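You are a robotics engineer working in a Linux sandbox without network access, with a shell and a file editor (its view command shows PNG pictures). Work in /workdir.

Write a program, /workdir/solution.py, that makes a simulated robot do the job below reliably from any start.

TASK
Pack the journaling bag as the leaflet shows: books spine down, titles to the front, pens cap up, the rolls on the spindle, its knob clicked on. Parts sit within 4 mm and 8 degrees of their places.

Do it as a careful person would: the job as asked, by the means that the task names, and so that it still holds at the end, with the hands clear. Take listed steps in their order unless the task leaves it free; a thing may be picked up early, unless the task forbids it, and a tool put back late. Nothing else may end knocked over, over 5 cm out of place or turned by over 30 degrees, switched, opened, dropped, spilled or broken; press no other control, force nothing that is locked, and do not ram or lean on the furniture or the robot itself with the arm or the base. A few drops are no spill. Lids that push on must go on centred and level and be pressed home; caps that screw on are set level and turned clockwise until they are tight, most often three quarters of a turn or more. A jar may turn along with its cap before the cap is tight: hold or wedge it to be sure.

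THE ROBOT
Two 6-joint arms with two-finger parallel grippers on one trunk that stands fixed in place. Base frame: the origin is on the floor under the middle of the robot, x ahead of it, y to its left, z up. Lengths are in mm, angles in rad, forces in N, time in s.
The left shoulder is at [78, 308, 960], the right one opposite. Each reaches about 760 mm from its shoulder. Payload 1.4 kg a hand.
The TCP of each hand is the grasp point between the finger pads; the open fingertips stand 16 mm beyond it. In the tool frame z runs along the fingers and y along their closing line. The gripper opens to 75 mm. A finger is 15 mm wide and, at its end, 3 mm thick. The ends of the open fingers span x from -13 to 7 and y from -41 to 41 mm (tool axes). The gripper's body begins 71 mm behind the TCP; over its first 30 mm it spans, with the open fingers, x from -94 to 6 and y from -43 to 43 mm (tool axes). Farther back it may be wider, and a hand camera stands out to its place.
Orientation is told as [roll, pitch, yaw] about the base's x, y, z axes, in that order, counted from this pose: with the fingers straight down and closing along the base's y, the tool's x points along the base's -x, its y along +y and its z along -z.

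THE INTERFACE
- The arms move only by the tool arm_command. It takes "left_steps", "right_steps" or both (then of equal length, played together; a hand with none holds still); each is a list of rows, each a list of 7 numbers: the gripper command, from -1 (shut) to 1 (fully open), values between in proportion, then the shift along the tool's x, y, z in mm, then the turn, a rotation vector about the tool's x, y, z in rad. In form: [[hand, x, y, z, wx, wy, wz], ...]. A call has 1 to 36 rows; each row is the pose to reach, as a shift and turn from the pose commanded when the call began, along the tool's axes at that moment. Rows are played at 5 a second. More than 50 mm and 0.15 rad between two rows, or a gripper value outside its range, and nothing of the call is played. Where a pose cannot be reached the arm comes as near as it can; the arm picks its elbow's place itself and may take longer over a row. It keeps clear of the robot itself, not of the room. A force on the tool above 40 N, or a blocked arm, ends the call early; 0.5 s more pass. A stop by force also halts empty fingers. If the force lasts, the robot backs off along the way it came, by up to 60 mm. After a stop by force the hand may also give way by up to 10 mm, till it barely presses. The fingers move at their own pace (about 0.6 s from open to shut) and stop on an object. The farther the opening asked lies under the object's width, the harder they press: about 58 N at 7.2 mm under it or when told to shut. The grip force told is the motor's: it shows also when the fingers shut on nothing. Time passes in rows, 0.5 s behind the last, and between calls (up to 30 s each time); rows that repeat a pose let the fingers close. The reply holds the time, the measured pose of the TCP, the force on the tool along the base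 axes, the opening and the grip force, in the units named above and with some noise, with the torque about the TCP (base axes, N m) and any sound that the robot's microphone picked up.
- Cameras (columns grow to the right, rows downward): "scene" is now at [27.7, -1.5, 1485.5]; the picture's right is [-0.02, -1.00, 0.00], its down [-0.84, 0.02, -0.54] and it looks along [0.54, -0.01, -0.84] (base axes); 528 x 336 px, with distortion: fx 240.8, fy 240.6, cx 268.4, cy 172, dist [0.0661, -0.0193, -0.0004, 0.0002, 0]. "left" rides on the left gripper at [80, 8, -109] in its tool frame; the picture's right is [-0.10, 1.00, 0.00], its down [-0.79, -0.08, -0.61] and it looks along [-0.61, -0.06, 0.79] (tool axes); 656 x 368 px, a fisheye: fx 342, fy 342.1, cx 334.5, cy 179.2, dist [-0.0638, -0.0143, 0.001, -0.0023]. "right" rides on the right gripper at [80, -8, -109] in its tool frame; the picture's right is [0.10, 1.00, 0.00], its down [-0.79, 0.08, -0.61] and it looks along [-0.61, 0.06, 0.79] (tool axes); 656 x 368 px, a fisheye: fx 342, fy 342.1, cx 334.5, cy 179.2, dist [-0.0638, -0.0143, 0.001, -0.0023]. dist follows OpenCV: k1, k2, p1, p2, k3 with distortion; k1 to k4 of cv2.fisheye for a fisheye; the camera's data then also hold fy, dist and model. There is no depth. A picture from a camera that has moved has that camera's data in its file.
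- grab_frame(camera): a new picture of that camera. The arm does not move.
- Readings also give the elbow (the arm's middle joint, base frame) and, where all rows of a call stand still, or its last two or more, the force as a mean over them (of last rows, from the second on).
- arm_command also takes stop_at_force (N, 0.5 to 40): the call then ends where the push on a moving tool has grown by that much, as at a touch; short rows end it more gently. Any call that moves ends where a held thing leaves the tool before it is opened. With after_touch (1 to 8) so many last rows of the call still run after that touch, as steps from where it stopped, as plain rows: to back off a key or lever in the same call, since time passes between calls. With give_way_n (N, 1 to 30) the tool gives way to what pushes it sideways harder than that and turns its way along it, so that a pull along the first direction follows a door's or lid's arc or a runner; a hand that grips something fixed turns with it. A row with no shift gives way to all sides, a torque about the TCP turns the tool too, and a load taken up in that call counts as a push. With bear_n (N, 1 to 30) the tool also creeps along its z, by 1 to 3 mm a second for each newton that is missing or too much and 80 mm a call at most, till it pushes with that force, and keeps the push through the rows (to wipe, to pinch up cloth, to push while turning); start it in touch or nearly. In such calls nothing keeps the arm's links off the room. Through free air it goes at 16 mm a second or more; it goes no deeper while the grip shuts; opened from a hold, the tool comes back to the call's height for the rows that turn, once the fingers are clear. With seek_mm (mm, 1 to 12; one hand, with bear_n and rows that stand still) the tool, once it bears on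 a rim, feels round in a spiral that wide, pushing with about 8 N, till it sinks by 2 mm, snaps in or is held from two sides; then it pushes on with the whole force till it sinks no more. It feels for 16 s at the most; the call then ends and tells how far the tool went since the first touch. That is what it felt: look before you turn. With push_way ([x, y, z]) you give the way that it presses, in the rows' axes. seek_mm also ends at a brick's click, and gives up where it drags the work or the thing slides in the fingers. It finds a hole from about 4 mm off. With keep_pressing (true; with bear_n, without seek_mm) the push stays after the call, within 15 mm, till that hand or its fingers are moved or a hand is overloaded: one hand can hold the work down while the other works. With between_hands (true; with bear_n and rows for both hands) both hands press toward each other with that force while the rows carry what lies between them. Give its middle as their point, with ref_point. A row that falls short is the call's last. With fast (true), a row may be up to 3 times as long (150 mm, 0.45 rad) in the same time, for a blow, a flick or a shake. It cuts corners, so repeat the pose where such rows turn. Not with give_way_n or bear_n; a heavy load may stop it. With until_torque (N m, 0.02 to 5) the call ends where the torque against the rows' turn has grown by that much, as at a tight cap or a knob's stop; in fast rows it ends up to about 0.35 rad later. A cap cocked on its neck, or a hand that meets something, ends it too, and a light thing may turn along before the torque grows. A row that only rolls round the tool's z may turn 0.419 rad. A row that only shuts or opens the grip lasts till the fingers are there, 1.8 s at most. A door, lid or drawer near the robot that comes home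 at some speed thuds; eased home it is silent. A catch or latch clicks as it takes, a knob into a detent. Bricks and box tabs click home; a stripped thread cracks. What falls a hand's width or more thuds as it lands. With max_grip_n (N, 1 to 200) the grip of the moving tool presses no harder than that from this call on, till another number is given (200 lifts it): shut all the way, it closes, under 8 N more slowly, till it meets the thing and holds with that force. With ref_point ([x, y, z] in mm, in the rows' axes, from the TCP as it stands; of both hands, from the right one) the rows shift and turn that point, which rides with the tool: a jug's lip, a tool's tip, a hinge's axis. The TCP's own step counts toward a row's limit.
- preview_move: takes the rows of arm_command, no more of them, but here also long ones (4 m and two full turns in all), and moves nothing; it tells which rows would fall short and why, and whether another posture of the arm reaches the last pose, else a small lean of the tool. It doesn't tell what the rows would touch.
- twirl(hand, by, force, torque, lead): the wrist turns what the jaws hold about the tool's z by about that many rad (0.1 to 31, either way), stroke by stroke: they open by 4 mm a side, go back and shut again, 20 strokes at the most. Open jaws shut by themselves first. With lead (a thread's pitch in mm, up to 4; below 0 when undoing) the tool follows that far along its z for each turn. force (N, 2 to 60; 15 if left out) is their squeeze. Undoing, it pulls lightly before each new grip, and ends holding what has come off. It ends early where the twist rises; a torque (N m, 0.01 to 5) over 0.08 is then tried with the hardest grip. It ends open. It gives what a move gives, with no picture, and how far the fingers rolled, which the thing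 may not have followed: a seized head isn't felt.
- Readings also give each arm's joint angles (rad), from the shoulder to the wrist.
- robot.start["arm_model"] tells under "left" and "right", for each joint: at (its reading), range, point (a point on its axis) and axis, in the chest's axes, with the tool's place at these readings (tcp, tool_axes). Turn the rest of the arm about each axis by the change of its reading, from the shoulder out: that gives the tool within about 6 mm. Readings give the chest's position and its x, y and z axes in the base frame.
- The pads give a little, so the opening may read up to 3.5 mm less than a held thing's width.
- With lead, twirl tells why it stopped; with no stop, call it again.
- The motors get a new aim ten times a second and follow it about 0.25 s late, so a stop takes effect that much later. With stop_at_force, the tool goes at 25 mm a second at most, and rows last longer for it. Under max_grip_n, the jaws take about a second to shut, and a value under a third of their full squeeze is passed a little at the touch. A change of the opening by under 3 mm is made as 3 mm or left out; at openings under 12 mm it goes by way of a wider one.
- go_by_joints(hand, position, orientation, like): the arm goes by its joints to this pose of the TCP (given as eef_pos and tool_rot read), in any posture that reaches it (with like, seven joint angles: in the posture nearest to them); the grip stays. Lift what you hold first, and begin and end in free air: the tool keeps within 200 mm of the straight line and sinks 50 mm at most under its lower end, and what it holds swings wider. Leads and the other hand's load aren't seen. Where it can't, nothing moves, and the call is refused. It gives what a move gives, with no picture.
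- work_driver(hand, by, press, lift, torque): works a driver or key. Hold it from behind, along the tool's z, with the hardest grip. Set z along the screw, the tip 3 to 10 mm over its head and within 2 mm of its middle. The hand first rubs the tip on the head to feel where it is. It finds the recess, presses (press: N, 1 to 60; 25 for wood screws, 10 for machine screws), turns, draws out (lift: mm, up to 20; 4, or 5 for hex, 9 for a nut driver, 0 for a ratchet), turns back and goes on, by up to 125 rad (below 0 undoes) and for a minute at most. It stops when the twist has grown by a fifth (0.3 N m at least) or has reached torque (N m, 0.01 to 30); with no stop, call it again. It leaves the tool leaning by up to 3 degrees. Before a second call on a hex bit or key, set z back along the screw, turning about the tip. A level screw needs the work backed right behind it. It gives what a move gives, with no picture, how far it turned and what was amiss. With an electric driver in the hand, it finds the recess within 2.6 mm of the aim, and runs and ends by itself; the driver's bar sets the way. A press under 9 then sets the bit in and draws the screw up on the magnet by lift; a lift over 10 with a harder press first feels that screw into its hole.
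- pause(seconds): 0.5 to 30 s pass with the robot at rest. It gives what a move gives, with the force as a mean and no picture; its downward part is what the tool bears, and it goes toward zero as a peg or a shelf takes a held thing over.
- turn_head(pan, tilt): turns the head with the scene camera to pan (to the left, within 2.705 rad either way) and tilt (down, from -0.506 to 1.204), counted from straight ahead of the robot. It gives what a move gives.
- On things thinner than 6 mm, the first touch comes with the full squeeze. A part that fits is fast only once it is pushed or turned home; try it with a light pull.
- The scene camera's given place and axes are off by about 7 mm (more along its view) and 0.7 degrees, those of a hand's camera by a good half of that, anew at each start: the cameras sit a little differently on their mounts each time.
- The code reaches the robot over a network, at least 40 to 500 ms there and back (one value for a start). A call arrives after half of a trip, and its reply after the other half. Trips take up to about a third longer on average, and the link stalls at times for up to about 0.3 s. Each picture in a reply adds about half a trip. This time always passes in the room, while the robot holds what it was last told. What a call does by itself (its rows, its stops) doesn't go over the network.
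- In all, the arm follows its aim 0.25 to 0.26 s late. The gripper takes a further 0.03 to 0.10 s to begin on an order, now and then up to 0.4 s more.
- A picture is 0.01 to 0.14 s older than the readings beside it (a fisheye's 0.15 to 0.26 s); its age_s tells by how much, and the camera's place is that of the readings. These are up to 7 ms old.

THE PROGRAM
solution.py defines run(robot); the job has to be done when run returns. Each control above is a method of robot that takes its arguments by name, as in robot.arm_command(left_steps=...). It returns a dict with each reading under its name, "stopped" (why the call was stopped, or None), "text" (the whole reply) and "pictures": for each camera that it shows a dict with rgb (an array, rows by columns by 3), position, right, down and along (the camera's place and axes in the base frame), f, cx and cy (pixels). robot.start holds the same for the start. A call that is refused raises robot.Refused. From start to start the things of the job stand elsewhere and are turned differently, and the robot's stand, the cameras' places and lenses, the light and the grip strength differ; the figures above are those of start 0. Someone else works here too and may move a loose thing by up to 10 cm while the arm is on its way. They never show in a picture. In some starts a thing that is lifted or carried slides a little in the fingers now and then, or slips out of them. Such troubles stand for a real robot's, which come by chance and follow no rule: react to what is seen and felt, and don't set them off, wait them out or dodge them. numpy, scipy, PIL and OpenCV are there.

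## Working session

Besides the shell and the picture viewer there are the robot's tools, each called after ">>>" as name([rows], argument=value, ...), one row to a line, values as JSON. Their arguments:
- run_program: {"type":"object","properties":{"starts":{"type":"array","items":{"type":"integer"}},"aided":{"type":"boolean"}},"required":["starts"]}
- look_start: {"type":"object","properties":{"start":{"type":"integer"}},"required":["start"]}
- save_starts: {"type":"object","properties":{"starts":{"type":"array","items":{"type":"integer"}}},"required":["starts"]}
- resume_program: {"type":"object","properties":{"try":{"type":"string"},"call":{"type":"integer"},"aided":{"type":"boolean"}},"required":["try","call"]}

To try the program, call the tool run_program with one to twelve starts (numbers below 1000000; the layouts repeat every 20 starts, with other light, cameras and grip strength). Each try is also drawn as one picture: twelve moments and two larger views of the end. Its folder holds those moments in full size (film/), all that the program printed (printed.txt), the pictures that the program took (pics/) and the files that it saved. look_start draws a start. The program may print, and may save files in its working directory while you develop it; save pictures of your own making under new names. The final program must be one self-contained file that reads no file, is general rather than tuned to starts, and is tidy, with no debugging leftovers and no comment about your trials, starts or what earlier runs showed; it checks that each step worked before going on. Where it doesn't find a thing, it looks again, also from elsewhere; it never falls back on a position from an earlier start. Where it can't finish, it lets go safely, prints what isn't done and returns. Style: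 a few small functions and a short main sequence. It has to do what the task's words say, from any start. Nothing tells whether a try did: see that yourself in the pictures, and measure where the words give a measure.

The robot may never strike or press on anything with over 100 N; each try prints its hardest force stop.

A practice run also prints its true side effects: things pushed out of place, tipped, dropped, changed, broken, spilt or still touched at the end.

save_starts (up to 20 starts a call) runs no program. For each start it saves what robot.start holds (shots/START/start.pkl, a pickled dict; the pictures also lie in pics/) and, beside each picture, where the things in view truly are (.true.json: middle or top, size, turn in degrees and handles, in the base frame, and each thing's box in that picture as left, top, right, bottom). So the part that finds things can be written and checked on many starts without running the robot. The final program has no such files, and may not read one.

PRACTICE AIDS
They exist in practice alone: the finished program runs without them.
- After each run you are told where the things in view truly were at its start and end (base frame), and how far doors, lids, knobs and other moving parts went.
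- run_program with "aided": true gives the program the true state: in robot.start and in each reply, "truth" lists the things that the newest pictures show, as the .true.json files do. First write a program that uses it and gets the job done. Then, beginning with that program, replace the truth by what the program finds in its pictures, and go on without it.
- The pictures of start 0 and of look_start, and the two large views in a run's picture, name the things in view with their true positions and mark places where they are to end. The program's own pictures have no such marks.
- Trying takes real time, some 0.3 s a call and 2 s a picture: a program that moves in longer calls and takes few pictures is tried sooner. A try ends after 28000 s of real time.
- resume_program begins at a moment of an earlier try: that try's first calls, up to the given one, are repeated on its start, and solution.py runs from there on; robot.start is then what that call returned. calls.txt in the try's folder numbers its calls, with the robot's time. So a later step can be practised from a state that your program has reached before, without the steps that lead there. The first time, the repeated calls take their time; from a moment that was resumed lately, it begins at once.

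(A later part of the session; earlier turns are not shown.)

```bash
cd /workdir; cat src/p8_room.py
```

```text
# ---------------------------------------------------------------- finding and following the things

CARRIERS = ('bag', 'rack', 'block')
WORK_AREA = (180, 780, -650, 650)
SURE = 0.3          # an outline counts as found when this share of it shows


def leading(guesses, count, apart):
    """The best few of some scored poses, each some way apart from the better ones."""
    poses = []
    for _, pose in sorted(guesses, key=lambda guess: -guess[0]):
        if len(poses) < count and all(np.linalg.norm(pose[:2, 3] - other[:2, 3]) >= apart for other in poses):
            poses.append(pose)
    return poses


class Room:
    """The robot and what it knows of the things before it."""

    def __init__(self, robot):
        self.robot, self.belief, self.clutter = robot, Belief(), Clutter()
        self.arms = [Arm(robot, self.belief, name) for name in ('left', 'right')]
        self.head = Node(self.belief, np.eye(4), np.zeros(6))
        shapes = {'bag': bag_shape(), 'rack': rack_shape(), 'block': block_shape(), 'leaflet': leaflet_shape()} | part_shapes()
        self.things = {name: Thing(self.belief, name, shape) for name, shape in shapes.items()}
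        self.carriers = [self.things[name] for name in CARRIERS]
        for name, home in homes().items():
            self.stand(self.things[name], self.things[home.carrier], home.pose)

    def stand(self, part, carrier, local):
        """Take a part to stand on the table, or on the bottom of its hole, where it can lean but little."""
        if carrier is None:
            part.put(local, sigmas(4, 0.3, 0.002, 0 if part.shape.round else 0.08))
        else:
            tips = np.minimum(0.025, 0.3 / part.shape.high[1::-1])
            part.put(local, [0.7, 0.7, 0.3, *tips, 0 if part.shape.round else 0.01], carrier)

    def known(self, without=None):
        return [thing for thing in self.things.values() if thing is not without and thing.found
                and (thing.carrier not in self.carriers or thing.carrier.found)]

    def hands(self):
        return [(arm.shape, arm.pose) for arm in self.arms]

    def scene(self, without=None):
        return [(thing.shape, thing.pose) for thing in self.known(without)]

    def blocks(self, without=None):
        return [block for thing in self.known(without) if thing.carrier not in self.arms for block in blocks_of(thing)]

    def obstacles(self, without=None):
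        """All there is to keep clear of; a thing that is lost gets a wide berth."""
        known, berth = self.known(), (100, 100, 0)
        lost = [Block(thing.pose, thing.shape.low - berth, thing.shape.high + berth) for thing in self.things.values() if thing not in known]
        return [TABLE, self.clutter, *TRUNK, *self.blocks(without), *lost]

    # Moving about

    def go(self, arm, goal):
        """Bring a tool to a pose, or as near above it as there is room, with the other arm out of the way."""
        for other in self.arms:
            if other is not arm:
                self.park(other)
        arm.parked = False
        arm.follow(route(arm, goal, self.obstacles()))

    def park(self, arm):
        if not arm.parked:
            arm.follow(route(arm, shift(190, -510 * arm.side, 1050) @ spin(2, -arm.side) @ DOWN, self.obstacles()))
            arm.parked = True

    # Following what has been found

    def fit(self, view, camera, thing, extra=np.zeros(6)):
        view.pose, view.hands = camera.pose, self.hands()
        spread = self.belief.spread_of(thing.slope_from(camera)) + covariance(extra)
        return fit_outline(view, thing.shape, thing.pose, spread, self.scene(thing), strict=thing in self.carriers)

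    def doubt(self, thing):
        """How far a thing may have been nudged, or have slid in the fingers."""
        if thing.carrier in self.arms:
            along = np.r_[thing.local[:3, 2] * (6, 0, 6), 0, 0, 0]
            return adjoint(inverse(shift(z=-PAD) @ thing.local)) @ np.c_[np.diag([1.5, 0.2, 1.5, 0.003, 0.1, 0.003]), along]
        if thing.carrier is None:
            return sigmas(5, 0, 0, 0 if thing.shape.round else 10 / thing.shape.radius ** 1.1)
        return sigmas(1, 4, 0.03, 0)

    def track(self, view, camera, thing):
        """Bring a thing's pose up to date from a view, and note there whether it is shown or missed."""
        fit, held = self.fit(view, camera, thing), thing.carrier in self.arms
        if fit.length < 60:
            return
        if held or fit.quality < SURE + 0.17:
            other = self.fit(view, camera, thing, self.doubt(thing))
            needed = max(SURE + 0.05, (1.15 if held else 1.25) * fit.quality, fit.quality + 0.08)
            if other.quality > needed and other.length > min(2 * thing.shape.radius + 60, 300):
                thing.loosen(self.doubt(thing))
                fit = other
        if fit.quality > SURE and np.abs(fit.step * (1, 1, 1, 100, 100, 100)).max() > 3:
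            self.belief.fuse(thing.slope_from(camera), fit.info, fit.pull, final=False)
            fit = self.fit(view, camera, thing)
        if fit.quality > SURE:
            self.belief.fuse(thing.slope_from(camera), fit.info, fit.pull)
            view.shown.append(thing)
        elif fit.length > 3 * thing.shape.radius:
            view.missed.append(thing)

    def look(self, arm, *parts):
        """Take a picture with a hand's camera and follow in it the carriers, some parts and the loose things."""
        view = View(arm.photo(), arm.camera.pose, self.hands())
        known = self.known()
        for thing in dict.fromkeys([*self.carriers, *parts, *[thing for thing in known if thing.carrier is None]]):
            if thing in known:
                self.track(view, arm.camera, thing)
        return view

    def look_at(self, target, used=(), *parts, close=False):
        """Look at a point with the nearer of the hands that can, or with the empty one."""
        for arm in sorted(self.arms, key=lambda arm: np.linalg.norm(arm_base(arm.side)[:3, 3] - target) + 150 * arm.parked + 500 * bool(arm.held)):
            pose = vantage(arm, target, close, self.obstacles(), used)
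            if pose is not None:
                self.go(arm, pose)
                return self.chart(self.look(arm, *parts))
        raise Mishap('there is no way to look there')

    def chart(self, view):
        view.screen(self.scene())
        self.clutter.carve(view)
        self.clutter.update(self.blocks())
        return view

    # Finding things

    def find_large(self, things):
        """Find those of some large things that are missing, as the head sees them with what they hold."""
        for pan, tilt in ((0, 1.0), (-0.5, 0.9), (0.5, 0.9), (0, 1.15)):
            missing = [thing for thing in things if not thing.found]
            if not missing:
                return
            for arm in self.arms:
                self.park(arm)
            self.robot.turn_head(pan=pan, tilt=tilt)
            picture = self.robot.grab_frame(camera='scene')['pictures']['scene']
            self.head.put(given_pose(picture), [5, 5, 7, 0.01, 0.01, 0.01])
            view = View(picture, self.head.pose, self.hands())
            for thing in missing:
                self.find_with_load(view, thing)
            self.chart(view)

    def find_with_load(self, view, carrier):
        parts = [part for part in self.things.values() if part.found and part.carrier is carrier]
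        shape = Shape(*carrier.shape.solids, *[solid.moved(part.local) for part in parts for solid in part.shape.solids])
        view.screen(self.scene())
        headings, needed = (np.arange(-138, -41, 12), 0.5) if carrier.name == 'leaflet' else (np.arange(0, 360, 12), SURE)
        guesses = search(view, shape, WORK_AREA, spin(2, np.radians(headings)), 220, FAR)
        spread = covariance(sigmas(12, 7, 0.012, 0.1))
        fit, pose = max([(fit_outline(view, shape, pose, spread, self.scene()), pose) for pose in leading(guesses, 12, 0)],
                        key=lambda entry: entry[0].quality)
        if fit.quality > needed:
            pose = pose @ pose_of(fit.step)
            carrier.put(on_table(*pose[:2, 3], heading(pose)), sigmas(15, 0.3, 0.002, 0.05))
            self.track(view, self.head, carrier)

    def calibrate(self, arm):
        """Learn the errors of an arm and its camera from views of its fingers and of the carriers."""
        views = []
        for name in ('bag', 'bag', 'rack' if arm.side < 0 else 'block', 'bag'):
            pose = vantage(arm, self.things[name].pose[:3, 3] + (0, 0, 50), False, self.obstacles(), views)
            if pose is None:
                continue
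            self.go(arm, pose)
            if not views:
                slope = -adjoint(arm.camera.local) @ arm.camera.slope_from(arm)
                fit = fit_outline(View(arm.photo(), arm.camera.pose, []), arm.shape, arm.pose, self.belief.spread_of(slope), [])
                if fit.quality > SURE:
                    self.belief.fuse(slope, fit.info, fit.pull)
            views.append(self.chart(self.look(arm)))
        return views

    def sweep(self, spots, views, most):
        """Look over some spots of the table, each time where they have been seen least well. Adds to the views."""
        spots = spots[clearance(np.pad(spots, ((0, 0), (0, 1)))[:, None], self.blocks()) > 14]
        nearness = np.exp(-np.square(spots[:, None] - spots).sum(-1) / 70 ** 2)
        need = 1 - sum((view.sharpness(spots) for view in views), np.zeros(len(spots)))
        for _ in range(most if len(spots) else 0):
            urge = nearness @ np.maximum(need, 0) / nearness.sum(1).max()
            if urge.max() < 0.12:
                break
            views.append(self.look_at(spots[urge.argmax()], views[-3:]))
            need -= views[-1].sharpness(spots) + 0.5 * nearness[urge.argmax()]

    def surroundings(self, centres, reach, level=0.0):
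        spots = grid(np.arange(*WORK_AREA[:2], 25.0), np.arange(*WORK_AREA[2:], 25.0), [TABLE_Z + level + 16])
        offsets = (spots[:, None, :2] - np.array(centres)[:, :2]) / reach
        return spots[(np.linalg.norm(offsets, axis=-1) < 1).any(1)]

    def survey(self):
        """Find the carriers, get to know both arms, and find the parts that stand loose on the table."""
        self.find_large([self.things['leaflet'], *self.carriers])
        if not all(carrier.found for carrier in self.carriers):
            raise Mishap('the bag, the rack or the block is not to be seen')
        spots, views = self.surroundings([carrier.pose[:3, 3] for carrier in self.carriers], (190, 290)), []
        for arm in self.arms:
            own = self.calibrate(arm)[1:]
            self.sweep(spots[(spots[:, 1] - self.carriers[0].pose[1, 3]) * arm.side < 0], own, 7)
            views += own
        self.find_parts([self.things[name] for name in places() if name not in homes()], views)

    def judge(self, part, views, pose):
        """Appraise a part near a pose. The knob is as brown as the table, so the run of its edges counts as well."""
        if part.name != 'knob':
            return appraise(views, part.shape, pose, self.scene())
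        traced, pose = retrace(views, lit_knob_shape(), pose)
        return (traced + appraise(views, lit_knob_shape(), pose, self.scene())[0]) / 2, pose

    def is_free(self, part, pose):
        """Whether a part could stand at a pose: on something, and not within anything."""
        below, middle = np.pad(apply(pose, [(0, 0, -8), part.shape.centre]), ((0, 0), (0, 1)))[:, None]
        return clearance(below, [TABLE, *self.blocks()]) < 0 and clearance(middle, self.blocks()) > 2

    def find_parts(self, parts, views, level=0.0):
        """Find parts that stand at a level above the table in some views; where these leave doubt, by a closer look."""
        guesses = {part: [] for part in parts}
        for view, part in itertools.product(views, parts):
            stances = shift(z=level) @ spin(2, np.arange(0, 2 * np.pi / places()[part.name].turns - 0.01, np.pi / 4))
            shape, cell, pattern = (lit_knob_shape(), 70, Trace) if part.name == 'knob' else (part.shape, 100, Patch)
            guesses[part] += search(view, shape, WORK_AREA, stances, cell, 520, pattern)
        for part in sorted(parts, key=lambda part: -part.shape.radius):
            free = leading([guess for guess in guesses[part] if self.is_free(part, guess[1])], 12, 20)
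            ranked = sorted([self.judge(part, views, pose) for pose in free], key=lambda entry: -entry[0])
            for score, pose in ranked[:3]:
                closer = []
                while 0.24 < score < 0.45 and len(closer) < 2:
                    closer.append(self.look_at(apply(pose, [part.shape.centre])[0], closer, close=True))
                    seen, pose = self.judge(part, closer[-1:], pose)
                    score = (score + seen) / 2
                if score > 0.35:
                    self.stand(part, None, shift(z=level) @ on_table(*pose[:2, 3], heading(pose)))
                    self.clutter.update(self.blocks())
                    break

    def lose(self, thing):
        """Give up a thing's place; a part that has left the hand is first looked for where it stood."""
        if thing.carrier in self.arms:
            thing.carrier, thing.local = thing.rest
        thing.found = False

    def stands_at(self, part, carrier, local):
        """Tells whether a closer look shows a part at a place in a carrier, or on the table."""
        before, views = (part.carrier, part.local), []
        for _ in range(3):
            self.stand(part, carrier, local)
            views.append(self.look_at(apply(part.pose, [part.shape.centre * (1, 1, 1.6)])[0], views, part, close=True))
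            if part in views[-1].shown and carrier not in views[-1].missed:
                return True
        (part.carrier, part.local), part.found = before, False
        if sum(carrier in view.missed for view in views) > sum(carrier in view.shown for view in views):
            raise Missed(carrier)
        return False

    def find_again(self, part):
        """Find the carriers that are missing, and a part: first where it was last, then ever farther round."""
        missing = [carrier for carrier in self.carriers if not carrier.found]
        self.find_large(missing)
        for carrier in missing:
            if not carrier.found or carrier not in self.look_at(carrier.pose[:3, 3] + (0, 0, 50)).shown:
                raise Mishap(f'the {carrier.name} is not to be seen', carrier)
        if part.found or part.ever_found and self.stands_at(part, part.carrier, part.local):
            return
        place, last, views = places()[part.name], [part.pose[:3, 3]], []
        searches = [(last, 130, 0, 4), ([carrier.pose[:3, 3] for carrier in self.carriers], (230, 330), 0, 16)]
        if part.carrier is None and last[0][2] > TABLE_Z + RACK_Z / 2:
            searches.insert(0, (last, 110, RACK_Z, 3))
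        for centres, reach, level, most in searches:
            self.sweep(self.surroundings(centres, reach, level), views, most)
            self.find_parts([part], views, level)
            if part.found or part.rest and self.stands_at(part, self.things[place.carrier], place.pose):
                return
        raise Mishap(f'the {part.name} is not to be seen')
```

```bash
cd /workdir; cat src/p9_job.py
```

```text
# ---------------------------------------------------------------- planning a part's way

@dataclass
class Plan:
    """Which arm takes a part, with the tool's pose in the part's axes and the width gripped, and where to."""
    cost: float
    arm: Arm
    grip: np.ndarray
    width: float
    place: Place


def turned(pose, turns):
    return pose @ spin(2, np.arange(turns) * 2 * np.pi / turns)


def depth_of(part):
    """How deep a part stands in its hole."""
    if part.carrier is None:
        return 0
    return max({'bag': DECK_Z, 'rack': RACK_Z, 'block': BLOCK_Z}[part.carrier.name] - part.local[2, 3], 0)


def rate_picks(room, arm, part, pose, depth):
    return rate_holds(arm, grips_for(part.shape), turned(pose, places()[part.name].turns), room.obstacles(part), depth, 12)


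def rate_puts(room, arm, part, place, grips):
    gaps = [gap for gap in (0, 5, 10, 16, 22) if gap <= place.depth / 2]
    poses = turned(room.things[place.carrier].pose @ place.pose, place.turns)
    return rate_holds(arm, grips, poses, room.obstacles(part), place.depth, 5, gaps)


def stations(room, part):
    """Where a part can be set down on its way: where it came from, or on a free place on top of the rack."""
    if part.name in homes():
        return [homes()[part.name]]
    spots = [shift(x, y, RACK_Z) for x in (-60, 0, 60) for y in (-38.5, 0, 37.5)]
    balls = lambda spot: np.c_[apply(room.things['rack'].pose @ spot, [(0, 0, 30)]), 28]
    turns = places()[part.name].turns
    return [Place('rack', spot @ spin(2, np.pi / 2), 0, turns) for spot in spots if clearance(balls(spot), room.blocks(part)) > 0]


def plan_move(room, part, place):
    """The next move of a part: straight to its place, or to a station if that makes the way much easier."""
    grips = grips_for(part.shape)
    picks = {arm: rate_picks(room, arm, part, part.pose, depth_of(part)) for arm in room.arms}
    puts = {arm: rate_puts(room, arm, part, place, grips)[0] for arm in room.arms}

    def plan_for(arm, target, costs):
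        costs = costs + grips.costs + picks[arm][0]
        best = costs.argmin()
        return Plan(costs[best], arm, inverse(part.pose) @ picks[arm][1][best] @ grips.poses[best], grips.widths[best], target)

    plans = [plan_for(arm, place, puts[arm]) for arm in room.arms]
    for station in stations(room, part) if min(plan.cost for plan in plans) > 7 and part.name not in homes() else ():
        pose = room.things[station.carrier].pose @ station.pose
        onward = min([(grips.costs + rate_picks(room, arm, part, pose, 0)[0] + puts[arm]).min()
                      for arm in room.arms if puts[arm].min() < 30], default=np.inf)
        plans += [plan_for(arm, station, rate_puts(room, arm, part, station, grips)[0] + onward + 3)
                  for arm in room.arms if picks[arm][0].min() < 30]
    return min(plans, key=lambda plan: plan.cost)


# ---------------------------------------------------------------- taking a part

def confirm(room, arm, *things):
    """Look with a hand at what it holds and at some things, which have to be where they are thought to be."""
    missed = room.look(arm, *things, *filter(None, [arm.held])).missed
    for thing in things:
        if thing in missed:
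            raise Missed(thing)


def slide(arm, pose, height, pace, touching=False):
    """Move the tool straight up or down to a height above a pose."""
    start = arm.true_pose(arm.meant)[2, 3] - pose[2, 3]
    heights = np.linspace(start, height, int(abs(height - start) / 8) + 2)
    arm.follow(column(arm, pose, heights[1:]), pace, touching)


def widest(room, arm, part, pose, openings, spare):
    """The first of some openings that leaves the fingers room to spare at and above a pose, or else the last."""
    joints, obstacles = column(arm, pose, (0, 15, 30, 45)), room.obstacles(part)[1:]
    roomy = [clearance(arm_balls(arm, joints, opening), obstacles).min() > spare for opening in openings[:-1]]
    return min(openings[np.argmax(roomy + [True])], WIDE_OPEN)


def pinched(arm, part):
    """A part's pose in the tool's axes once the fingers have centred it and set it square to themselves."""
    local = inverse(arm.pose) @ part.pose
    across = unit(local[1, :3] * (1, 1, 0))
    across = local[:3, :3] @ (across if part.shape.round else across.round())
    local = shift(z=PAD) @ pose_of(np.r_[0, 0, 0, np.cross(across, (0, 1, 0))]) @ shift(z=-PAD) @ local
    return shift(y=-local[1, 3]) @ local


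def reach(room, part, plan, just_found):
    """Bring the open fingers down round a part."""
    arm = plan.arm
    arm.asked = widest(room, arm, part, part.pose @ plan.grip, plan.width + np.array([30, 22, 16]), 6)
    room.go(arm, part.pose @ plan.grip)
    if part not in room.look(arm, part).shown and not just_found:
        raise Missed(part)
    for retreat in (12, 12, 0):
        slide(arm, part.pose @ plan.grip, 0, 14)
        room.look(arm, part)
        miss = apply(inverse(part.pose @ plan.grip) @ arm.pose, [(0, 0, PAD)])[0] - (0, 0, PAD)
        if (np.abs(miss) < (3, 4, 4)).all() or not retreat:
            break
        slide(arm, part.pose @ plan.grip, retreat, 14)


def take(room, part, plan):
    """Grip a part and lift it clear of its hole."""
    arm, depth, local = plan.arm, depth_of(part), pinched(plan.arm, part)
    arm.set_grip(0, max_grip_n=20 if part.name in (*ROLLS, 'eraser') else 200)
    if not max(1, plan.width - 6) < arm.opening < plan.width + 4:
        raise Mishap(f'the grip on the {part.name} has failed', part)
    if part.name == 'eraser':       # it gives in the grip
        part.shape = part.shape.moved(np.diag(np.r_[((arm.opening + 0.4) / plan.width) ** np.abs(local[1, :3]).round(), 1]))
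    part.rest = part.carrier, part.local
    part.put(local, adjoint(inverse(local)) * (0.8, 0.2, 0.8, 0.003, 0.012, 0.003), arm)
    arm.held, arm.gripped = part, arm.opening
    slide(arm, arm.true_pose(arm.meant), depth + 15, 10)
    confirm(room, arm)


# ---------------------------------------------------------------- setting a part into its place

LEAN, SET_BACK = 0.14, 3.0      # how far a part leans about each axis to enter its hole, and how far back its foot lands
BEAR, PULL, SWAY = 3.0, 2.0, 0.5    # the forces on its foot then: down, toward the hole and to and fro
STEER = 0


def choose_lean(insertion):
    """How a part is to lean, and where its foot is to land, so that one edge of the foot leads into the hole.
    The knob has the hole itself, and leans the other way."""
    part, arm, options = insertion.part, insertion.arm, []
    foot = np.ptp(part.shape.skin[part.shape.skin[:, 2] < 1, :2], axis=0)
    most = np.full(2, -0.14) if part.name == 'knob' else LEAN * np.minimum(1, 20 / foot)
    shares = (0,) if part.name in ROLLS else (1, 0.7, 0.45, 0)
    for angle, share in itertools.product(np.arange(1, 9, 1 if part.shape.round else 2) * np.pi / 4, shares):
        way = np.array([np.cos(angle), np.sin(angle)])
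        lean, landing = np.sqrt(2) * share * most * way, -SET_BACK * share ** 0.6 * way
        joints = insertion.joints_for(lean, [(*landing, 8, 1), (*-landing, 0, 1.1)])
        cost = np.exp((2 - insertion.room_at(joints).min()) / 2) + np.exp(-arm.leeway(joints).min() / 0.05) - 2 * share
        options.append((cost + RANDOM.uniform(0, 0.2), lean, landing))
    return min(options, key=lambda option: option[0])[1:]


class Insertion:
    """A held part on its way into a place."""
    UPRIGHT = np.zeros(2)

    def __init__(self, room, arm, place):
        self.room, self.arm, self.part, self.carrier = room, arm, arm.held, room.things[place.carrier]
        held = Grips(inverse(self.part.local)[None], np.array([arm.opening]), np.zeros(1))
        (self.cost,), (pose,), (self.gap,) = rate_puts(room, arm, self.part, place, held)
        self.seat, self.depth = inverse(self.carrier.pose) @ pose, place.depth

    @property
    def mouth(self):
        return self.carrier.pose @ self.seat @ shift(z=self.depth)

    @property
    def tool(self):
        """The tool's pose with the part's foot in the hole's mouth."""
        return self.mouth @ inverse(self.part.local)

    @property
    def offset(self):
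        return (inverse(self.mouth) @ self.part.pose)[:3, 3]

    def joints_for(self, lean, stages):
        """Joint angles for some stages: the place of the foot over the mouth, and the share of the lean."""
        stages = np.array(stages, float)
        poses = self.mouth @ pose_of(np.c_[stages[:, :3], np.outer(stages[:, 3], (-lean[1], lean[0], 0))])
        return reach_for(self.arm, poses @ inverse(self.part.local), self.part.local[:3, 3], LEANS)[0]

    def room_at(self, joints):
        """The room left round the hand and the part, but for its foot."""
        balls = arm_balls(self.arm, joints, self.arm.opening, self.part)
        return clearance(balls[:, balls[-1, :, 2] > self.mouth[2, 3] + 12], [self.room.clutter, *self.room.blocks()])

    def push(self, lean, stages, pace, driven=False):
        """Go through some stages in touch; each ends with the force that the foot is to push with."""
        joints, forces = self.joints_for(lean, stages), np.array(stages, float)[:, 4:] @ self.mouth[:3, :3].T
        leads = self.arm.give(joints, self.part.local[:3, 3], forces)
        self.arm.follow(joints + leads, pace, touching=True, drive=leads[-1] * driven)

    def hover(self, lean, landing):
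        """Line the part up on the side where it has most room, and bring it down to just above its landing."""
        heights = np.linspace(max(self.offset[2], 14), 14, 4)
        ways = [[(*aside, height, 0) for height in heights] for aside in grid(*[(0, -6, 6)] * 2)]
        way = min(ways, key=lambda way: np.exp(-self.room_at(self.joints_for(lean, way)) / 4).mean() + 0.006 * np.hypot(*way[0][:2]))
        for _ in range(3):
            if np.linalg.norm(self.offset[:2] - way[0][:2]) > max(2.5, self.room_at(self.joints_for(lean, way)).min() - 4):
                self.arm.follow(self.joints_for(lean, way[:1]), 7)
        self.arm.follow(self.joints_for(lean, way + [(*landing, 9, 1)]), 7)
        confirm(self.room, self.arm, self.carrier)
        return self.offset[2] < 18

    def enter(self):
        """Set the part's foot on the hole, draw it across until it drops in, and right the part. Tells whether it went in."""
        lean, landing = choose_lean(self)
        if not self.hover(lean, landing):
            return False
        self.push(lean, [(*landing, height, 1, 0, 0, -force) for height, force in ((3, 0), (-2, 0), (-2, BEAR))], 3)
        if not lean.any():
            confirm(self.room, self.arm, self.carrier)
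        way = unit(-landing - (self.offset[:2] * 3 if STEER or not lean.any() else 0))
        if lean.any() or self.offset[2] > -3:
            pulls = [PULL * way + sway * way[::-1] * (-1, 1) for sway in (0, SWAY, -SWAY, 0)]
            self.push(lean, [(0, 0, -2, 1, *pull, -BEAR) for pull in pulls], 5, driven=True)
        self.push(lean, [(0, 0, -4, 0, *0.4 * PULL * way * lean.any(), -BEAR), (0, 0, -9, 0, 0, 0, -4)], 5)
        return self.offset[2] < -min(5, self.depth / 4)

    def sink(self):
        """Push the part down as far as the hand can go with it. Tells whether it is deep enough to drop home."""
        for extra in (0 if self.gap else 5, 12, 20):
            slide(self.arm, self.tool, self.gap - self.depth - extra, 6, touching=True)
            if self.offset[2] < self.gap - self.depth + 4:
                return True
        return self.offset[2] < -max(self.depth / 2, self.depth - self.gap - 9)

    def click(self):
        """Press the part on ever harder. Tells whether it was heard to snap on, or else holds against a light pull."""
        with contextlib.suppress(Mishap):
            for extra in range(25, 130, 12):
                if not self.arm.snapped and self.arm.force[2] < 30:
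                    slide(self.arm, self.tool, -self.depth - extra, 5, touching=True)
        slide(self.arm, self.tool, -self.depth - 4, 10, touching=True)
        if self.arm.snapped:
            return True
        seated = self.offset[2]
        slide(self.arm, self.tool, seated + 12, 4, touching=True)
        fast = self.offset[2] < seated + 4
        slide(self.arm, self.tool, seated - 2, 4, touching=True)
        return fast

    def carry_out(self):
        self.room.go(self.arm, self.tool)
        confirm(self.room, self.arm, self.carrier)
        for _ in range(6):
            entered = not self.depth or self.enter() or self.arm.snapped
            if entered and (self.click() if self.part.name == 'knob' and self.depth else self.sink()):
                return
            slide(self.arm, self.tool, max(12, self.offset[2] + 15), 7, touching=True)
            self.part.loosen(0.3 * self.room.doubt(self.part))
        raise Mishap(f'the {self.part.name} does not go in', self.carrier)


def release(room, arm):
    """Open the fingers as wide as there is room for, and lift them clear."""
    arm.set_grip(widest(room, arm, arm.held, arm.pose, arm.opening + np.array([20, 14, 10, 7]), 2))
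    arm.unload()
    slide(arm, arm.true_pose(arm.meant), 50, 12)


def put(room, insertion):
    """Set a held part into a place, let go of it and see how it stands; a knob that holds needs no look."""
    insertion.carry_out()
    arm, part, carrier = insertion.arm, insertion.part, insertion.carrier
    if insertion.depth:
        room.stand(part, carrier, insertion.seat)
    else:
        room.stand(part, None, carrier.pose @ insertion.seat)
    release(room, arm)
    if not (part.name == 'knob' and insertion.depth):
        confirm(room, arm, carrier, part)


def is_packed(part):
    place = places()[part.name]
    if not part.found or part.carrier is None or part.carrier.name != place.carrier:
        return False
    error = inverse(place.pose) @ part.local
    return np.linalg.norm(apply(error, [part.shape.centre])[0] - part.shape.centre) < 3.5 and error[2, 2] > np.cos(np.radians(7))


# ---------------------------------------------------------------- the job

TRIES = 10
HOPELESS = 30       # a move that costs more than this would hit something
STACK = [*ROLLS, 'knob']


def recover(room, mishap):
    """Get the hands clear after a mishap, and give up the place of the thing that is in doubt."""
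    print(f'Trying again: {mishap}.')
    for arm in room.arms:
        if arm.has_dropped:
            room.lose(arm.held)
            arm.unload()
    if mishap.thing:
        room.lose(mishap.thing)
    for arm in room.arms:
        if not arm.parked:
            if not arm.held and not arm.asked:
                arm.set_grip(arm.opening + 12)
            with contextlib.suppress(Mishap):
                slide(arm, arm.pose, 80, 12, touching=True)


def to_station(room, part):
    return min([Insertion(room, part.carrier, station) for station in stations(room, part)], key=lambda insertion: insertion.cost)


def pack(room, part):
    """Bring a part to its place in the bag, by way of a station if need be. Tells whether it is there."""
    plan, failures = None, 0
    for _ in range(TRIES):
        try:
            just_found = not part.found
            room.find_again(part)
            if is_packed(part):
                return True
            if part.carrier not in room.arms:
                plan, failures = plan_move(room, part, places()[part.name]), 0
                if plan.cost > HOPELESS:
                    return False
                reach(room, part, plan, just_found)
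                take(room, part, plan)
            insertion = Insertion(room, plan.arm, plan.place)
            put(room, insertion if failures < 2 and insertion.cost < HOPELESS else to_station(room, part))
        except Mishap as mishap:
            failures += not isinstance(mishap, Missed)
            recover(room, mishap)
    return is_packed(part)


def put_back(room, arm):
    """Get rid of a part that can't be packed: into a station, or else set down where it was picked up."""
    part = arm.held
    with contextlib.suppress(Mishap):
        room.find_again(part)
        put(room, to_station(room, part))
    if arm.held:
        carrier, local = part.rest
        tool = (local if carrier is None else carrier.pose @ local) @ inverse(part.local)
        with contextlib.suppress(Mishap):
            room.go(arm, tool)
            slide(arm, tool, 0, 7, touching=True)
        room.lose(part)
        with contextlib.suppress(Mishap):
            release(room, arm)


def pack_all(room, names):
    """Pack some parts in their order. Those that can't be packed for now are returned."""
    left = []
    for name in names:
        if name in STACK and set(left) & set(STACK) or not pack(room, room.things[name]):
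            left.append(name)
        for arm in room.arms:
            if arm.held:
                put_back(room, arm)
    return left


def run(robot):
    room, left = Room(robot), list(places())
    try:
        room.survey()
        left = pack_all(room, pack_all(room, left))
        for arm in room.arms:
            room.park(arm)
    except Mishap as mishap:
        print(f'Giving up: {mishap}.')
    print('Not packed: ' + ', '.join(left) if left else 'The bag is packed.')
```

```bash
cd /workdir; cat src/p4_belief.py src/p7_paths.py
```

```text
# ---------------------------------------------------------------- what is known, and how well

def sigmas(along, up, tip, turn):
    """Standard deviations of a pose: sideways, upward, tipping and turning."""
    return np.array([along, along, up, tip, tip, turn], float)


def covariance(spread):
    """A spread is a row of standard deviations, or a matrix whose columns are such steps."""
    root = np.diag(spread) if np.ndim(spread) == 1 else spread
    return root @ root.T


class Belief:
    """A Kalman filter over the errors of all nodes: arms, cameras and things."""

    def __init__(self):
        self.cov, self.nodes = np.zeros((0, 0)), []

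    def enrol(self, node, spread):
        count = len(self.cov)
        self.cov = np.pad(self.cov, (0, len(spread)))
        self.nodes.append(node)
        slots = np.arange(count, count + len(spread))
        self.fade(slots, spread)
        return slots

    def fade(self, slots, spread, keep=0.0):
        """Keep only a share of what is known of some numbers."""
        self.cov[slots] *= keep
        self.cov[:, slots] *= keep
        self.loosen(slots, np.sqrt(1 - keep ** 2) * np.asarray(spread))

    def loosen(self, slots, spread):
        self.cov[np.ix_(slots, slots)] += covariance(spread)

    def spread_of(self, slope):
        return slope @ self.cov @ slope.T

    def fuse(self, slope, info, pull, final=True):
        """Take in a measurement of `slope @ errors`, given as information matrix and vector.
        One that isn't final only moves the estimates."""
        link = self.cov @ slope.T
        gain = link @ inverse(np.eye(len(info)) + info @ slope @ link)
        if final:
            self.cov -= gain @ info @ link.T
            self.cov = (self.cov + self.cov.T) / 2
        for node in self.nodes:
            node.absorb(gain[node.slots] @ pull)


class Node:
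    """A frame with an uncertain pose on its carrier, or in the room where it has none."""

    def __init__(self, belief, local, spread, carrier=None):
        self.belief, self.local, self.carrier = belief, local, carrier
        self.slots = belief.enrol(self, spread)

    @property
    def pose(self):
        return self.local if self.carrier is None else self.carrier.pose @ self.local

    def slope(self):
        """How the pose, in its own axes, depends on the belief's errors."""
        slope = np.zeros((6, len(self.belief.cov)))
        slope[:, self.slots] = np.eye(6)
        return slope if self.carrier is None else slope + adjoint(inverse(self.local)) @ self.carrier.slope()

    def slope_from(self, other):
        return self.slope() - adjoint(inverse(self.pose) @ other.pose) @ other.slope()

    def absorb(self, step):
        self.local = self.local @ pose_of(step)

    def put(self, local, spread, carrier=None):
        self.local, self.carrier = local, carrier
        self.belief.fade(self.slots, spread)

    def loosen(self, spread):
        self.belief.loosen(self.slots, spread)


class Thing(Node):
    """A node with a shape; its origin lies at its foot, with x along its length and y to its back."""

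    def __init__(self, belief, name, shape):
        super().__init__(belief, np.eye(4), np.zeros(6))
        self.name, self.found, self.ever_found = name, False, False
        self.shape = self.free_shape = shape
        self.rest = None        # its carrier and its pose there when it was picked up

    def put(self, local, spread, carrier=None):
        super().put(local, spread, carrier)
        self.found = self.ever_found = True


class ArmModel:
    """Where a tool truly is for its joint readings. The unknowns are joint offsets, the base's
    place, sag under gravity, play in the first joint and a small rest that changes along the way."""
    WANDER = np.array([0.5, 0.5, 0.5, 0.003, 0.003, 0.003])
    SPREAD = np.r_[[0.035] * 6, 4, 4, 4, 0.02, 0.02, 0.01, [0.015] * 4, 0.002, WANDER]
    USUAL = np.r_[[0] * 16, -0.0027, [0] * 6]

    def __init__(self, belief, side):
        self.belief, self.side = belief, side
        self.errors, self.slots = self.USUAL.copy(), belief.enrol(self, self.SPREAD)
        self.joints, self.swing, self.pose = None, 0.0, None

    def true_pose(self, joints, errors=None):
        errors = self.errors if errors is None else errors
        shoulder, elbow, wrist, tool = link_frames(self.side, joints)
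        hand = apply(tool, [(-44, 0, -100)])[..., 0, :]
        outward = spin(2, self.side * joints[..., 0])[..., :3, :2]
        out = [np.einsum('...i,...ij->...j', p - arm_base(self.side)[:3, 3], outward)
               for p in (elbow[..., :3, 3], wrist[..., :3, 3], hand)]
        levers = np.stack([out[0][..., 0] + out[2][..., 0], out[2][..., 0] - out[0][..., 0],
                           out[2][..., 0] - out[1][..., 0], out[2][..., 1]], -1) / (700, 400, 200, 200)
        bent = joints + errors[..., :6]
        bent[..., 1:5] += levers * errors[..., 12:16]
        bent[..., 0] += self.swing * errors[..., 16]
        base = arm_base(self.side)
        return base @ pose_of(errors[..., 6:12]) @ inverse(base) @ forward(self.side, bent) @ pose_of(errors[..., 17:])

    def joints_for(self, pose):
        """The joint readings at which the tool truly has this pose."""
        aim = pose
        for _ in range(4):
            joints = backward(self.side, aim)
            aim = forward(self.side, joints) @ inverse(self.true_pose(joints)) @ pose
        return backward(self.side, aim)

    def read(self, reading):
        joints = backward(self.side, reading)
        if self.joints is not None:
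            way = np.linalg.norm(step_of(inverse(forward(self.side, self.joints)) @ reading) * (1, 1, 1, 200, 200, 200))
            keep = np.exp(-max(way - 0.3, 0) / 150)
            self.errors[17:] *= keep
            self.belief.fade(self.slots[17:], self.WANDER, keep)
            self.swing = np.clip(self.swing + (joints[0] - self.joints[0]) / 0.0027, -1, 1)
        self.joints, self.pose = joints, self.true_pose(joints)

    def slope(self):
        nudges = np.diag(self.SPREAD * 1e-3)
        slope = np.zeros((6, len(self.belief.cov)))
        slope[:, self.slots] = step_of(inverse(self.pose) @ self.true_pose(self.joints, self.errors + nudges)).T / nudges.diagonal()
        return slope

    def absorb(self, step):
        self.errors += step
        self.pose = self.true_pose(self.joints)


# ---------------------------------------------------------------- keeping clear of things

MARGIN = 22.0       # the room kept round the hand on its way
LEANS = np.linspace(0, 1, 30) ** 2


@dataclass
class Block:
    """A box to keep clear of: its frame, its low and high corner, and the radius of its upright edges."""
    pose: np.ndarray
    low: tuple
    high: tuple
    rounding: float = 0.0

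    def room(self, balls):
        middle, half = apply(self.pose, [np.add(self.low, self.high) / 2])[0], np.subtract(self.high, self.low) / 2
        extent = np.abs(self.pose[:3, :3]) @ half + 40
        near = np.flatnonzero(balls[:, 2] - balls[:, 3] < middle[2] + extent[2])
        for axis in (1, 0):
            near = near[np.abs(balls[near, axis] - middle[axis]) - balls[near, 3] < extent[axis]]
        x, y, z = (np.abs((balls[near, :3] - middle) @ self.pose[:3, :3]) - half + (self.rounding, self.rounding, 0)).T
        return near, beyond(beyond(x, y) - self.rounding, z) - balls[near, 3]


TABLE = Block(np.eye(4), (160, -2000, 0), (2000, 2000, TABLE_Z))
TRUNK = [Block(np.eye(4), (-200, -450, 0), (178, 450, 882)), Block(np.eye(4), (-70, -50, 0), (30, 50, 1600), 50),
         *[Block(shift(60, y), (-55, -55, 0), (55, 55, 1000), 55) for y in (-300, 300)]]


def blocks_of(thing):
    """Blocks that hold a thing; the bag's are its deck, walls and spindle."""
    if thing.name == 'leaflet':
        return [Block(thing.pose @ pose, (0, 0, 0), size) for pose, size, _ in LEAFLET]
    bodies = thing.shape.solids[1:-1] if thing.name == 'bag' else [thing.shape]
    return [Block(thing.pose, body.low * (1, 1, 0), body.high, (body.high - body.low)[:2].min() / 2 * body.round) for body in bodies]


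class Clutter:
    """Whatever else stands on the table: the space that no view has shown to be empty."""
    LOW, HIGH, CELL = np.array([240, -800, TABLE_Z + 10]), np.array([900, 800, TABLE_Z + 240]), 10
    TALLEST = 17        # in cells

    def __init__(self):
        self.points = np.stack(np.meshgrid(*map(np.arange, self.LOW, self.HIGH, [self.CELL] * 3), indexing='ij'), -1)
        self.seen, self.empty = np.zeros((2, *self.points.shape[:3]), np.int16)
        self.vacant = np.zeros(self.points.shape[:2], bool)
        self.update([])

    def carve(self, view):
        """Count as empty what lies before a known thing or the bare table; clutter is paler or less red than that."""
        points = apply(inverse(view.pose), self.points.reshape(len(self.points), -1, 3))
        pixels, tones = view.project(points), layers_of(view)[2]
        depth = view.depth_at(pixels)
        seen = (depth + 15 > np.linalg.norm(points, axis=-1)) & view.shows(pixels)
        table = lookup(tones, pixels)[:, ::self.seen.shape[2]][(seen & (depth == FAR))[:, ::self.seen.shape[2]]]
        if len(table) < 300:
            return
        paler, redder, yellower = np.moveaxis(tones - np.median(table, 0), -1, 0)
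        bare = cv2.erode(np.uint8((redder + yellower > -0.3 + 0.6 * np.maximum(paler - 0.3, 0)) & (redder < 0.7)), np.ones((5, 5)))
        self.seen += seen.reshape(self.seen.shape)
        self.empty += (seen & ((depth < FAR) | (lookup(bare, pixels) > 0))).reshape(self.seen.shape)

    def update(self, blocks):
        """Work out how far it is to the clutter from everywhere; the blocks of known things are no part of it."""
        ground = np.pad(self.points[:, :, :1], ((0, 0), (0, 0), (0, 0), (0, 1)))
        self.vacant |= clearance(ground, blocks) < 22
        solid = (self.empty < 2) & (3 * self.empty <= self.seen)
        heights = np.cumprod(ndimage.uniform_filter(solid.astype(np.float32), 3) > 0.4, -1).sum(-1) * ~self.vacant
        heights = ndimage.grey_opening(ndimage.grey_closing(np.minimum(heights, self.TALLEST), 3), 3)
        free = np.arange(solid.shape[2]) >= heights[..., None]
        self.distances = ndimage.distance_transform_edt(free) * self.CELL - self.CELL / 2 if not free.all() else FAR * free

    def room(self, balls):
        inside = np.clip(balls[:, :3], self.LOW, self.HIGH)
        distance = ndimage.map_coordinates(self.distances, (inside - self.LOW).T / self.CELL, order=1, mode='nearest')
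        return slice(None), distance + np.linalg.norm(balls[:, :3] - inside, axis=1) - balls[:, 3]


def clearance(balls, obstacles):
    """The least room between sets of balls (x, y, z, radius) and obstacles; more than 40 mm counts as 40."""
    flat = balls.reshape(-1, 4).astype(np.float32)
    room = np.full(len(flat), 40.0)
    for obstacle in obstacles:
        near, left = obstacle.room(flat)
        room[near] = np.minimum(room[near], left)
    return room.reshape(balls.shape[:-1]).min(-1, initial=40.0)


def beyond(a, b):
    """The distance from a corner, given those from its two faces."""
    return np.hypot(np.maximum(a, 0), np.maximum(b, 0)) + np.minimum(np.maximum(a, b), 0)


@functools.cache
def hand_balls(side, opening):
    """Balls that fill the fingers, the palm, the wrist and the camera, in the tool's axes."""
    balls = []
    for z in (14.5, 10, 4, -2, -9, -17, -26, -37, -50):
        far, inner, outer = [np.interp(-z, [-cut[0] for cut in FINGER], [cut[k] for cut in FINGER]) for k in (1, 2, 3)]
        radius = (outer - inner) / 2
        balls += [(x, way * (opening / 2 + inner + radius), z, radius) for way in (-1, 1)
                  for x in np.linspace(far + radius, 6 - radius, int((6 - far) / (2 * radius + 3)) + 2)]
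    balls += [(x, y, -83, 20) for x in (-76, -44, -12) for y in (-30, 0, 30)]
    balls += [(-44, 0, -125, 40), (-44, 0, -170, 45), (80, -8 * side, -115, 26), (40, 0, -130, 20)]
    return np.array(balls)


def carried(poses, balls):
    return np.concatenate([apply(poses, balls[:, :3]), np.broadcast_to(balls[:, 3:], poses.shape[:-2] + (len(balls), 1))], -1)


def arm_balls(arm, joints, opening, load=None):
    """Balls that fill the forearm, the hand and what it holds, for each set of joint angles."""
    _, elbow, wrist, _ = link_frames(arm.side, joints)
    hand = hand_balls(arm.side, round(opening))
    if load is not None:
        skin = load.shape.skin[::len(load.shape.skin) // 150 + 1]
        hand = np.vstack([hand, np.c_[apply(load.local, skin), np.zeros(len(skin))]])
    return np.concatenate([carried(arm.true_pose(joints), hand), carried(wrist, np.array([(0, 0, 0, 50), (0, 0, -50, 50)])),
                           carried(elbow, np.array([(x, 0, 60, 50) for x in (120, 180)]))], -2)


def reach_for(arm, poses, pivot, leans):
    """Joint angles for tool poses, and how far each had to lean. Where the reach runs out, the tool
    leans outward about a pivot that rides with it, by the first of the leans that will do."""
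    pivots = np.einsum('...ij,...j', poses[..., :3, :3], pivot) + poses[..., :3, 3]
    outward = shift(*pivots.T) @ spin(2, np.arctan2(*(pivots - arm_base(arm.side)[:3, 3]).T[1::-1]))
    joints, leant = np.full((len(poses), 6), 9.0), np.zeros(len(poses))
    for lean in leans:
        short = np.flatnonzero(arm.leeway(joints) < 0)
        if len(short):
            tried = arm.joints_for(outward[short] @ spin(1, -lean) @ inverse(outward[short]) @ poses[short])
            better = arm.leeway(tried) > arm.leeway(joints[short]) - 1e-9
            joints[short[better]], leant[short[better]] = tried[better], lean
    return joints, leant


def column(arm, pose, heights):
    """Joint angles for the tool at some heights above a pose; it leans about the foot of what it holds."""
    pivot = (0, 0, PAD) if arm.held is None else arm.held.local[:3, 3]
    joints, _ = reach_for(arm, shift(z=np.array(heights, float)) @ pose, pivot, LEANS)
    return np.clip(joints, *arm.range)


def route(arm, goal, obstacles):
    """A path of joint angles up as far as needed, across, and down toward a tool pose for as long
    as there is room all round."""
    heights = np.arange(0, 300, 10.0)
    ends = [column(arm, pose, heights) for pose in (arm.true_pose(arm.meant), goal)]
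    rooms = [clearance(arm_balls(arm, end, arm.asked, arm.held), obstacles) for end in ends]
    free = [np.flatnonzero(room >= min(MARGIN, room.max())) for room in rooms]
    best = -np.inf, None
    for up, down in sorted(itertools.product(*[np.r_[levels[::3], levels[-1]] for levels in free]), key=sum):
        across = np.linspace(ends[0][up], ends[1][down], int(np.abs(ends[0][up] - ends[1][down]).max() / 0.04) + 2)
        room = clearance(arm_balls(arm, across, arm.asked, arm.held), obstacles).min()
        if room > best[0]:
            best = room, np.vstack([ends[0][:up], across, ends[1][free[1][0]:down][::-1]])
        if room >= MARGIN:
            break
    return best[1]


def vantage(arm, target, close, obstacles, used=()):
    """A tool pose whose camera sees a target clear of the fingers, from above or, for a close
    look, at a slant; if possible from elsewhere than in the views used."""
    distance, best_slant = (230, 0.5) if close else (320, 0.0)
    slant, way, roll, stretch = grid(np.radians([0, 12, 24, 36, 48, 60]), np.radians(np.arange(0, 360, 30)),
                                     np.radians(np.arange(0, 360, 24)), [1, 1.2, 1.45]).T
    sights = shift(*target) @ spin(2, way) @ spin(1, slant) @ spin(2, roll) @ DOWN @ shift(z=-distance * stretch)
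    poses = sights @ spin(1, 0.3) @ shift(*-arm.mount[:3, 3])
    joints = arm.joints_for(poses)
    able = np.flatnonzero(arm.leeway(joints) > 0.03)
    if not len(able):
        return None
    eyes, joints = sights[able, :3, 3], joints[able]
    lines = np.pad(np.linspace(target, eyes, 30, axis=1)[:, 3:], ((0, 0), (0, 0), (0, 1)))
    costs = 4 * (1 - np.cos(slant[able] - best_slant)) + 0.1 * joints[:, 5] ** 2 + 3 * (stretch[able] - 1)
    costs += np.maximum(MARGIN + 5 - clearance(arm_balls(arm, joints, WIDE_OPEN), obstacles), 0)
    costs += 2.5 * (clearance(lines, obstacles[2:]) < 3) + RANDOM.uniform(0, 0.3, len(costs))
    for view in used:
        costs += 2 * np.exp(-np.square(eyes - view.pose[:3, 3]).sum(1) / 110 ** 2)
    return poses[able[costs.argmin()]] if costs.min() < 12 else None


# ---------------------------------------------------------------- choosing how to hold a part

@dataclass
class Grips:
    """Ways to hold a part: the tool's poses in the part's axes, the widths gripped, and how awkward each is."""
    poses: np.ndarray
    widths: np.ndarray
    costs: np.ndarray


@functools.cache
def grips_for(shape):
    poses, widths, costs = [], [], []
    height, skin = shape.high[2], shape.skin[::len(shape.skin) // 600 + 1]
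    depths = [depth for depth in (9, 14, 22, 35, 50) if depth < height - 25] or [4]
    for turn, depth in itertools.product(spin(2, np.arange(1 if shape.round else 4) * np.pi / 2), depths):
        (length, width, _), (_, upper, _) = [np.ptp(apply(inverse(turn), shape.edges[shape.edges[:, 0, 2] > height - depth - below, 0]), axis=0)
                                             for below in (9, 0)]
        for aside, tilt in itertools.product(np.unique(np.linspace(-1, 1, 5) * (length > 60) * (length / 2 - 14)),
                                             np.radians(np.arange(-90, 91, 7.5)) if width < min(45, upper + 2) else ()):
            pose = turn @ shift(aside, 0, height - depth) @ spin(1, tilt) @ DOWN @ shift(z=-PAD)
            x, _, z = apply(inverse(pose), skin).T
            if ((z < -55) & (x > -102) & (x < 14)).any() or (np.hypot(x - 80, z + 115) < 34).any():
                continue
            foot = apply(inverse(pose), [(0, 0, 0)])[0]
            unseen = length < 60 and (80 - foot[0]) / (109 + foot[2]) < 0.17
            poses.append(pose), widths.append(width)
            costs.append(1.5 * tilt ** 2 + (aside / 55) ** 2 + 0.4 * (depth < 14) + (height - depth) / 100 + 1.5 * unseen + 0.5 * (width > 1.2 * length))
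    return Grips(np.array(poses), np.array(widths), np.array(costs))


def rate_holds(arm, grips, poses, obstacles, depth, slack, gaps=None):
    """For each grip: what it costs to hold a part at the best of some poses, `depth` down in a hole,
    with the fingers `slack` wider; that pose; and the gap by which the hand has to stay above it.
    With gaps the part is set down, without it is picked up."""
    table, clutter, *others = obstacles
    tools = (poses[None] @ grips.poses[:, None]).reshape(-1, 4, 4)
    feet, widths = np.repeat(inverse(grips.poses)[:, :3, 3], len(poses), 0), np.repeat(grips.widths.round(), len(poses))
    leans = np.array([0, 0.025, 0.05, 0.075]) * (3 if gaps is None and depth == 0 else 1)
    pivots, gaps = (np.array([0, 0, PAD]), [0]) if gaps is None else (feet, gaps)
    above, _ = reach_for(arm, shift(z=depth + 10.0) @ tools, feet, [0, leans[-1] + 0.04])
    costs = np.full((len(tools), len(gaps)), np.inf)
    for k, gap in enumerate(gaps):
        joints, lean = reach_for(arm, shift(z=gap) @ tools, pivots, leans)
        for width in np.unique(widths):
            able = (arm.leeway(joints) >= 0) & (arm.leeway(above) >= 0) & (widths == width)
            if able.any():
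                balls = arm_balls(arm, joints[able], width + slack)
                over = clearance(balls, [table])
                room = np.minimum(clearance(balls, others), np.where(over > 0, 40, over))
                costs[able, k] = (np.exp((4 - room) / 3) + 30 * (room < 0) + gap / 12 + 2.5 * lean[able] / leans[-1]
                                  + np.exp(-arm.leeway(joints[able]) / 0.08)
                                  + np.minimum(np.exp((12 - clearance(balls, [clutter])) / 6), 15))
    costs = costs.reshape(len(grips.poses), -1)
    return costs.min(1), poses[costs.argmin(1) // len(gaps)], np.array(gaps)[costs.argmin(1) % len(gaps)]
```

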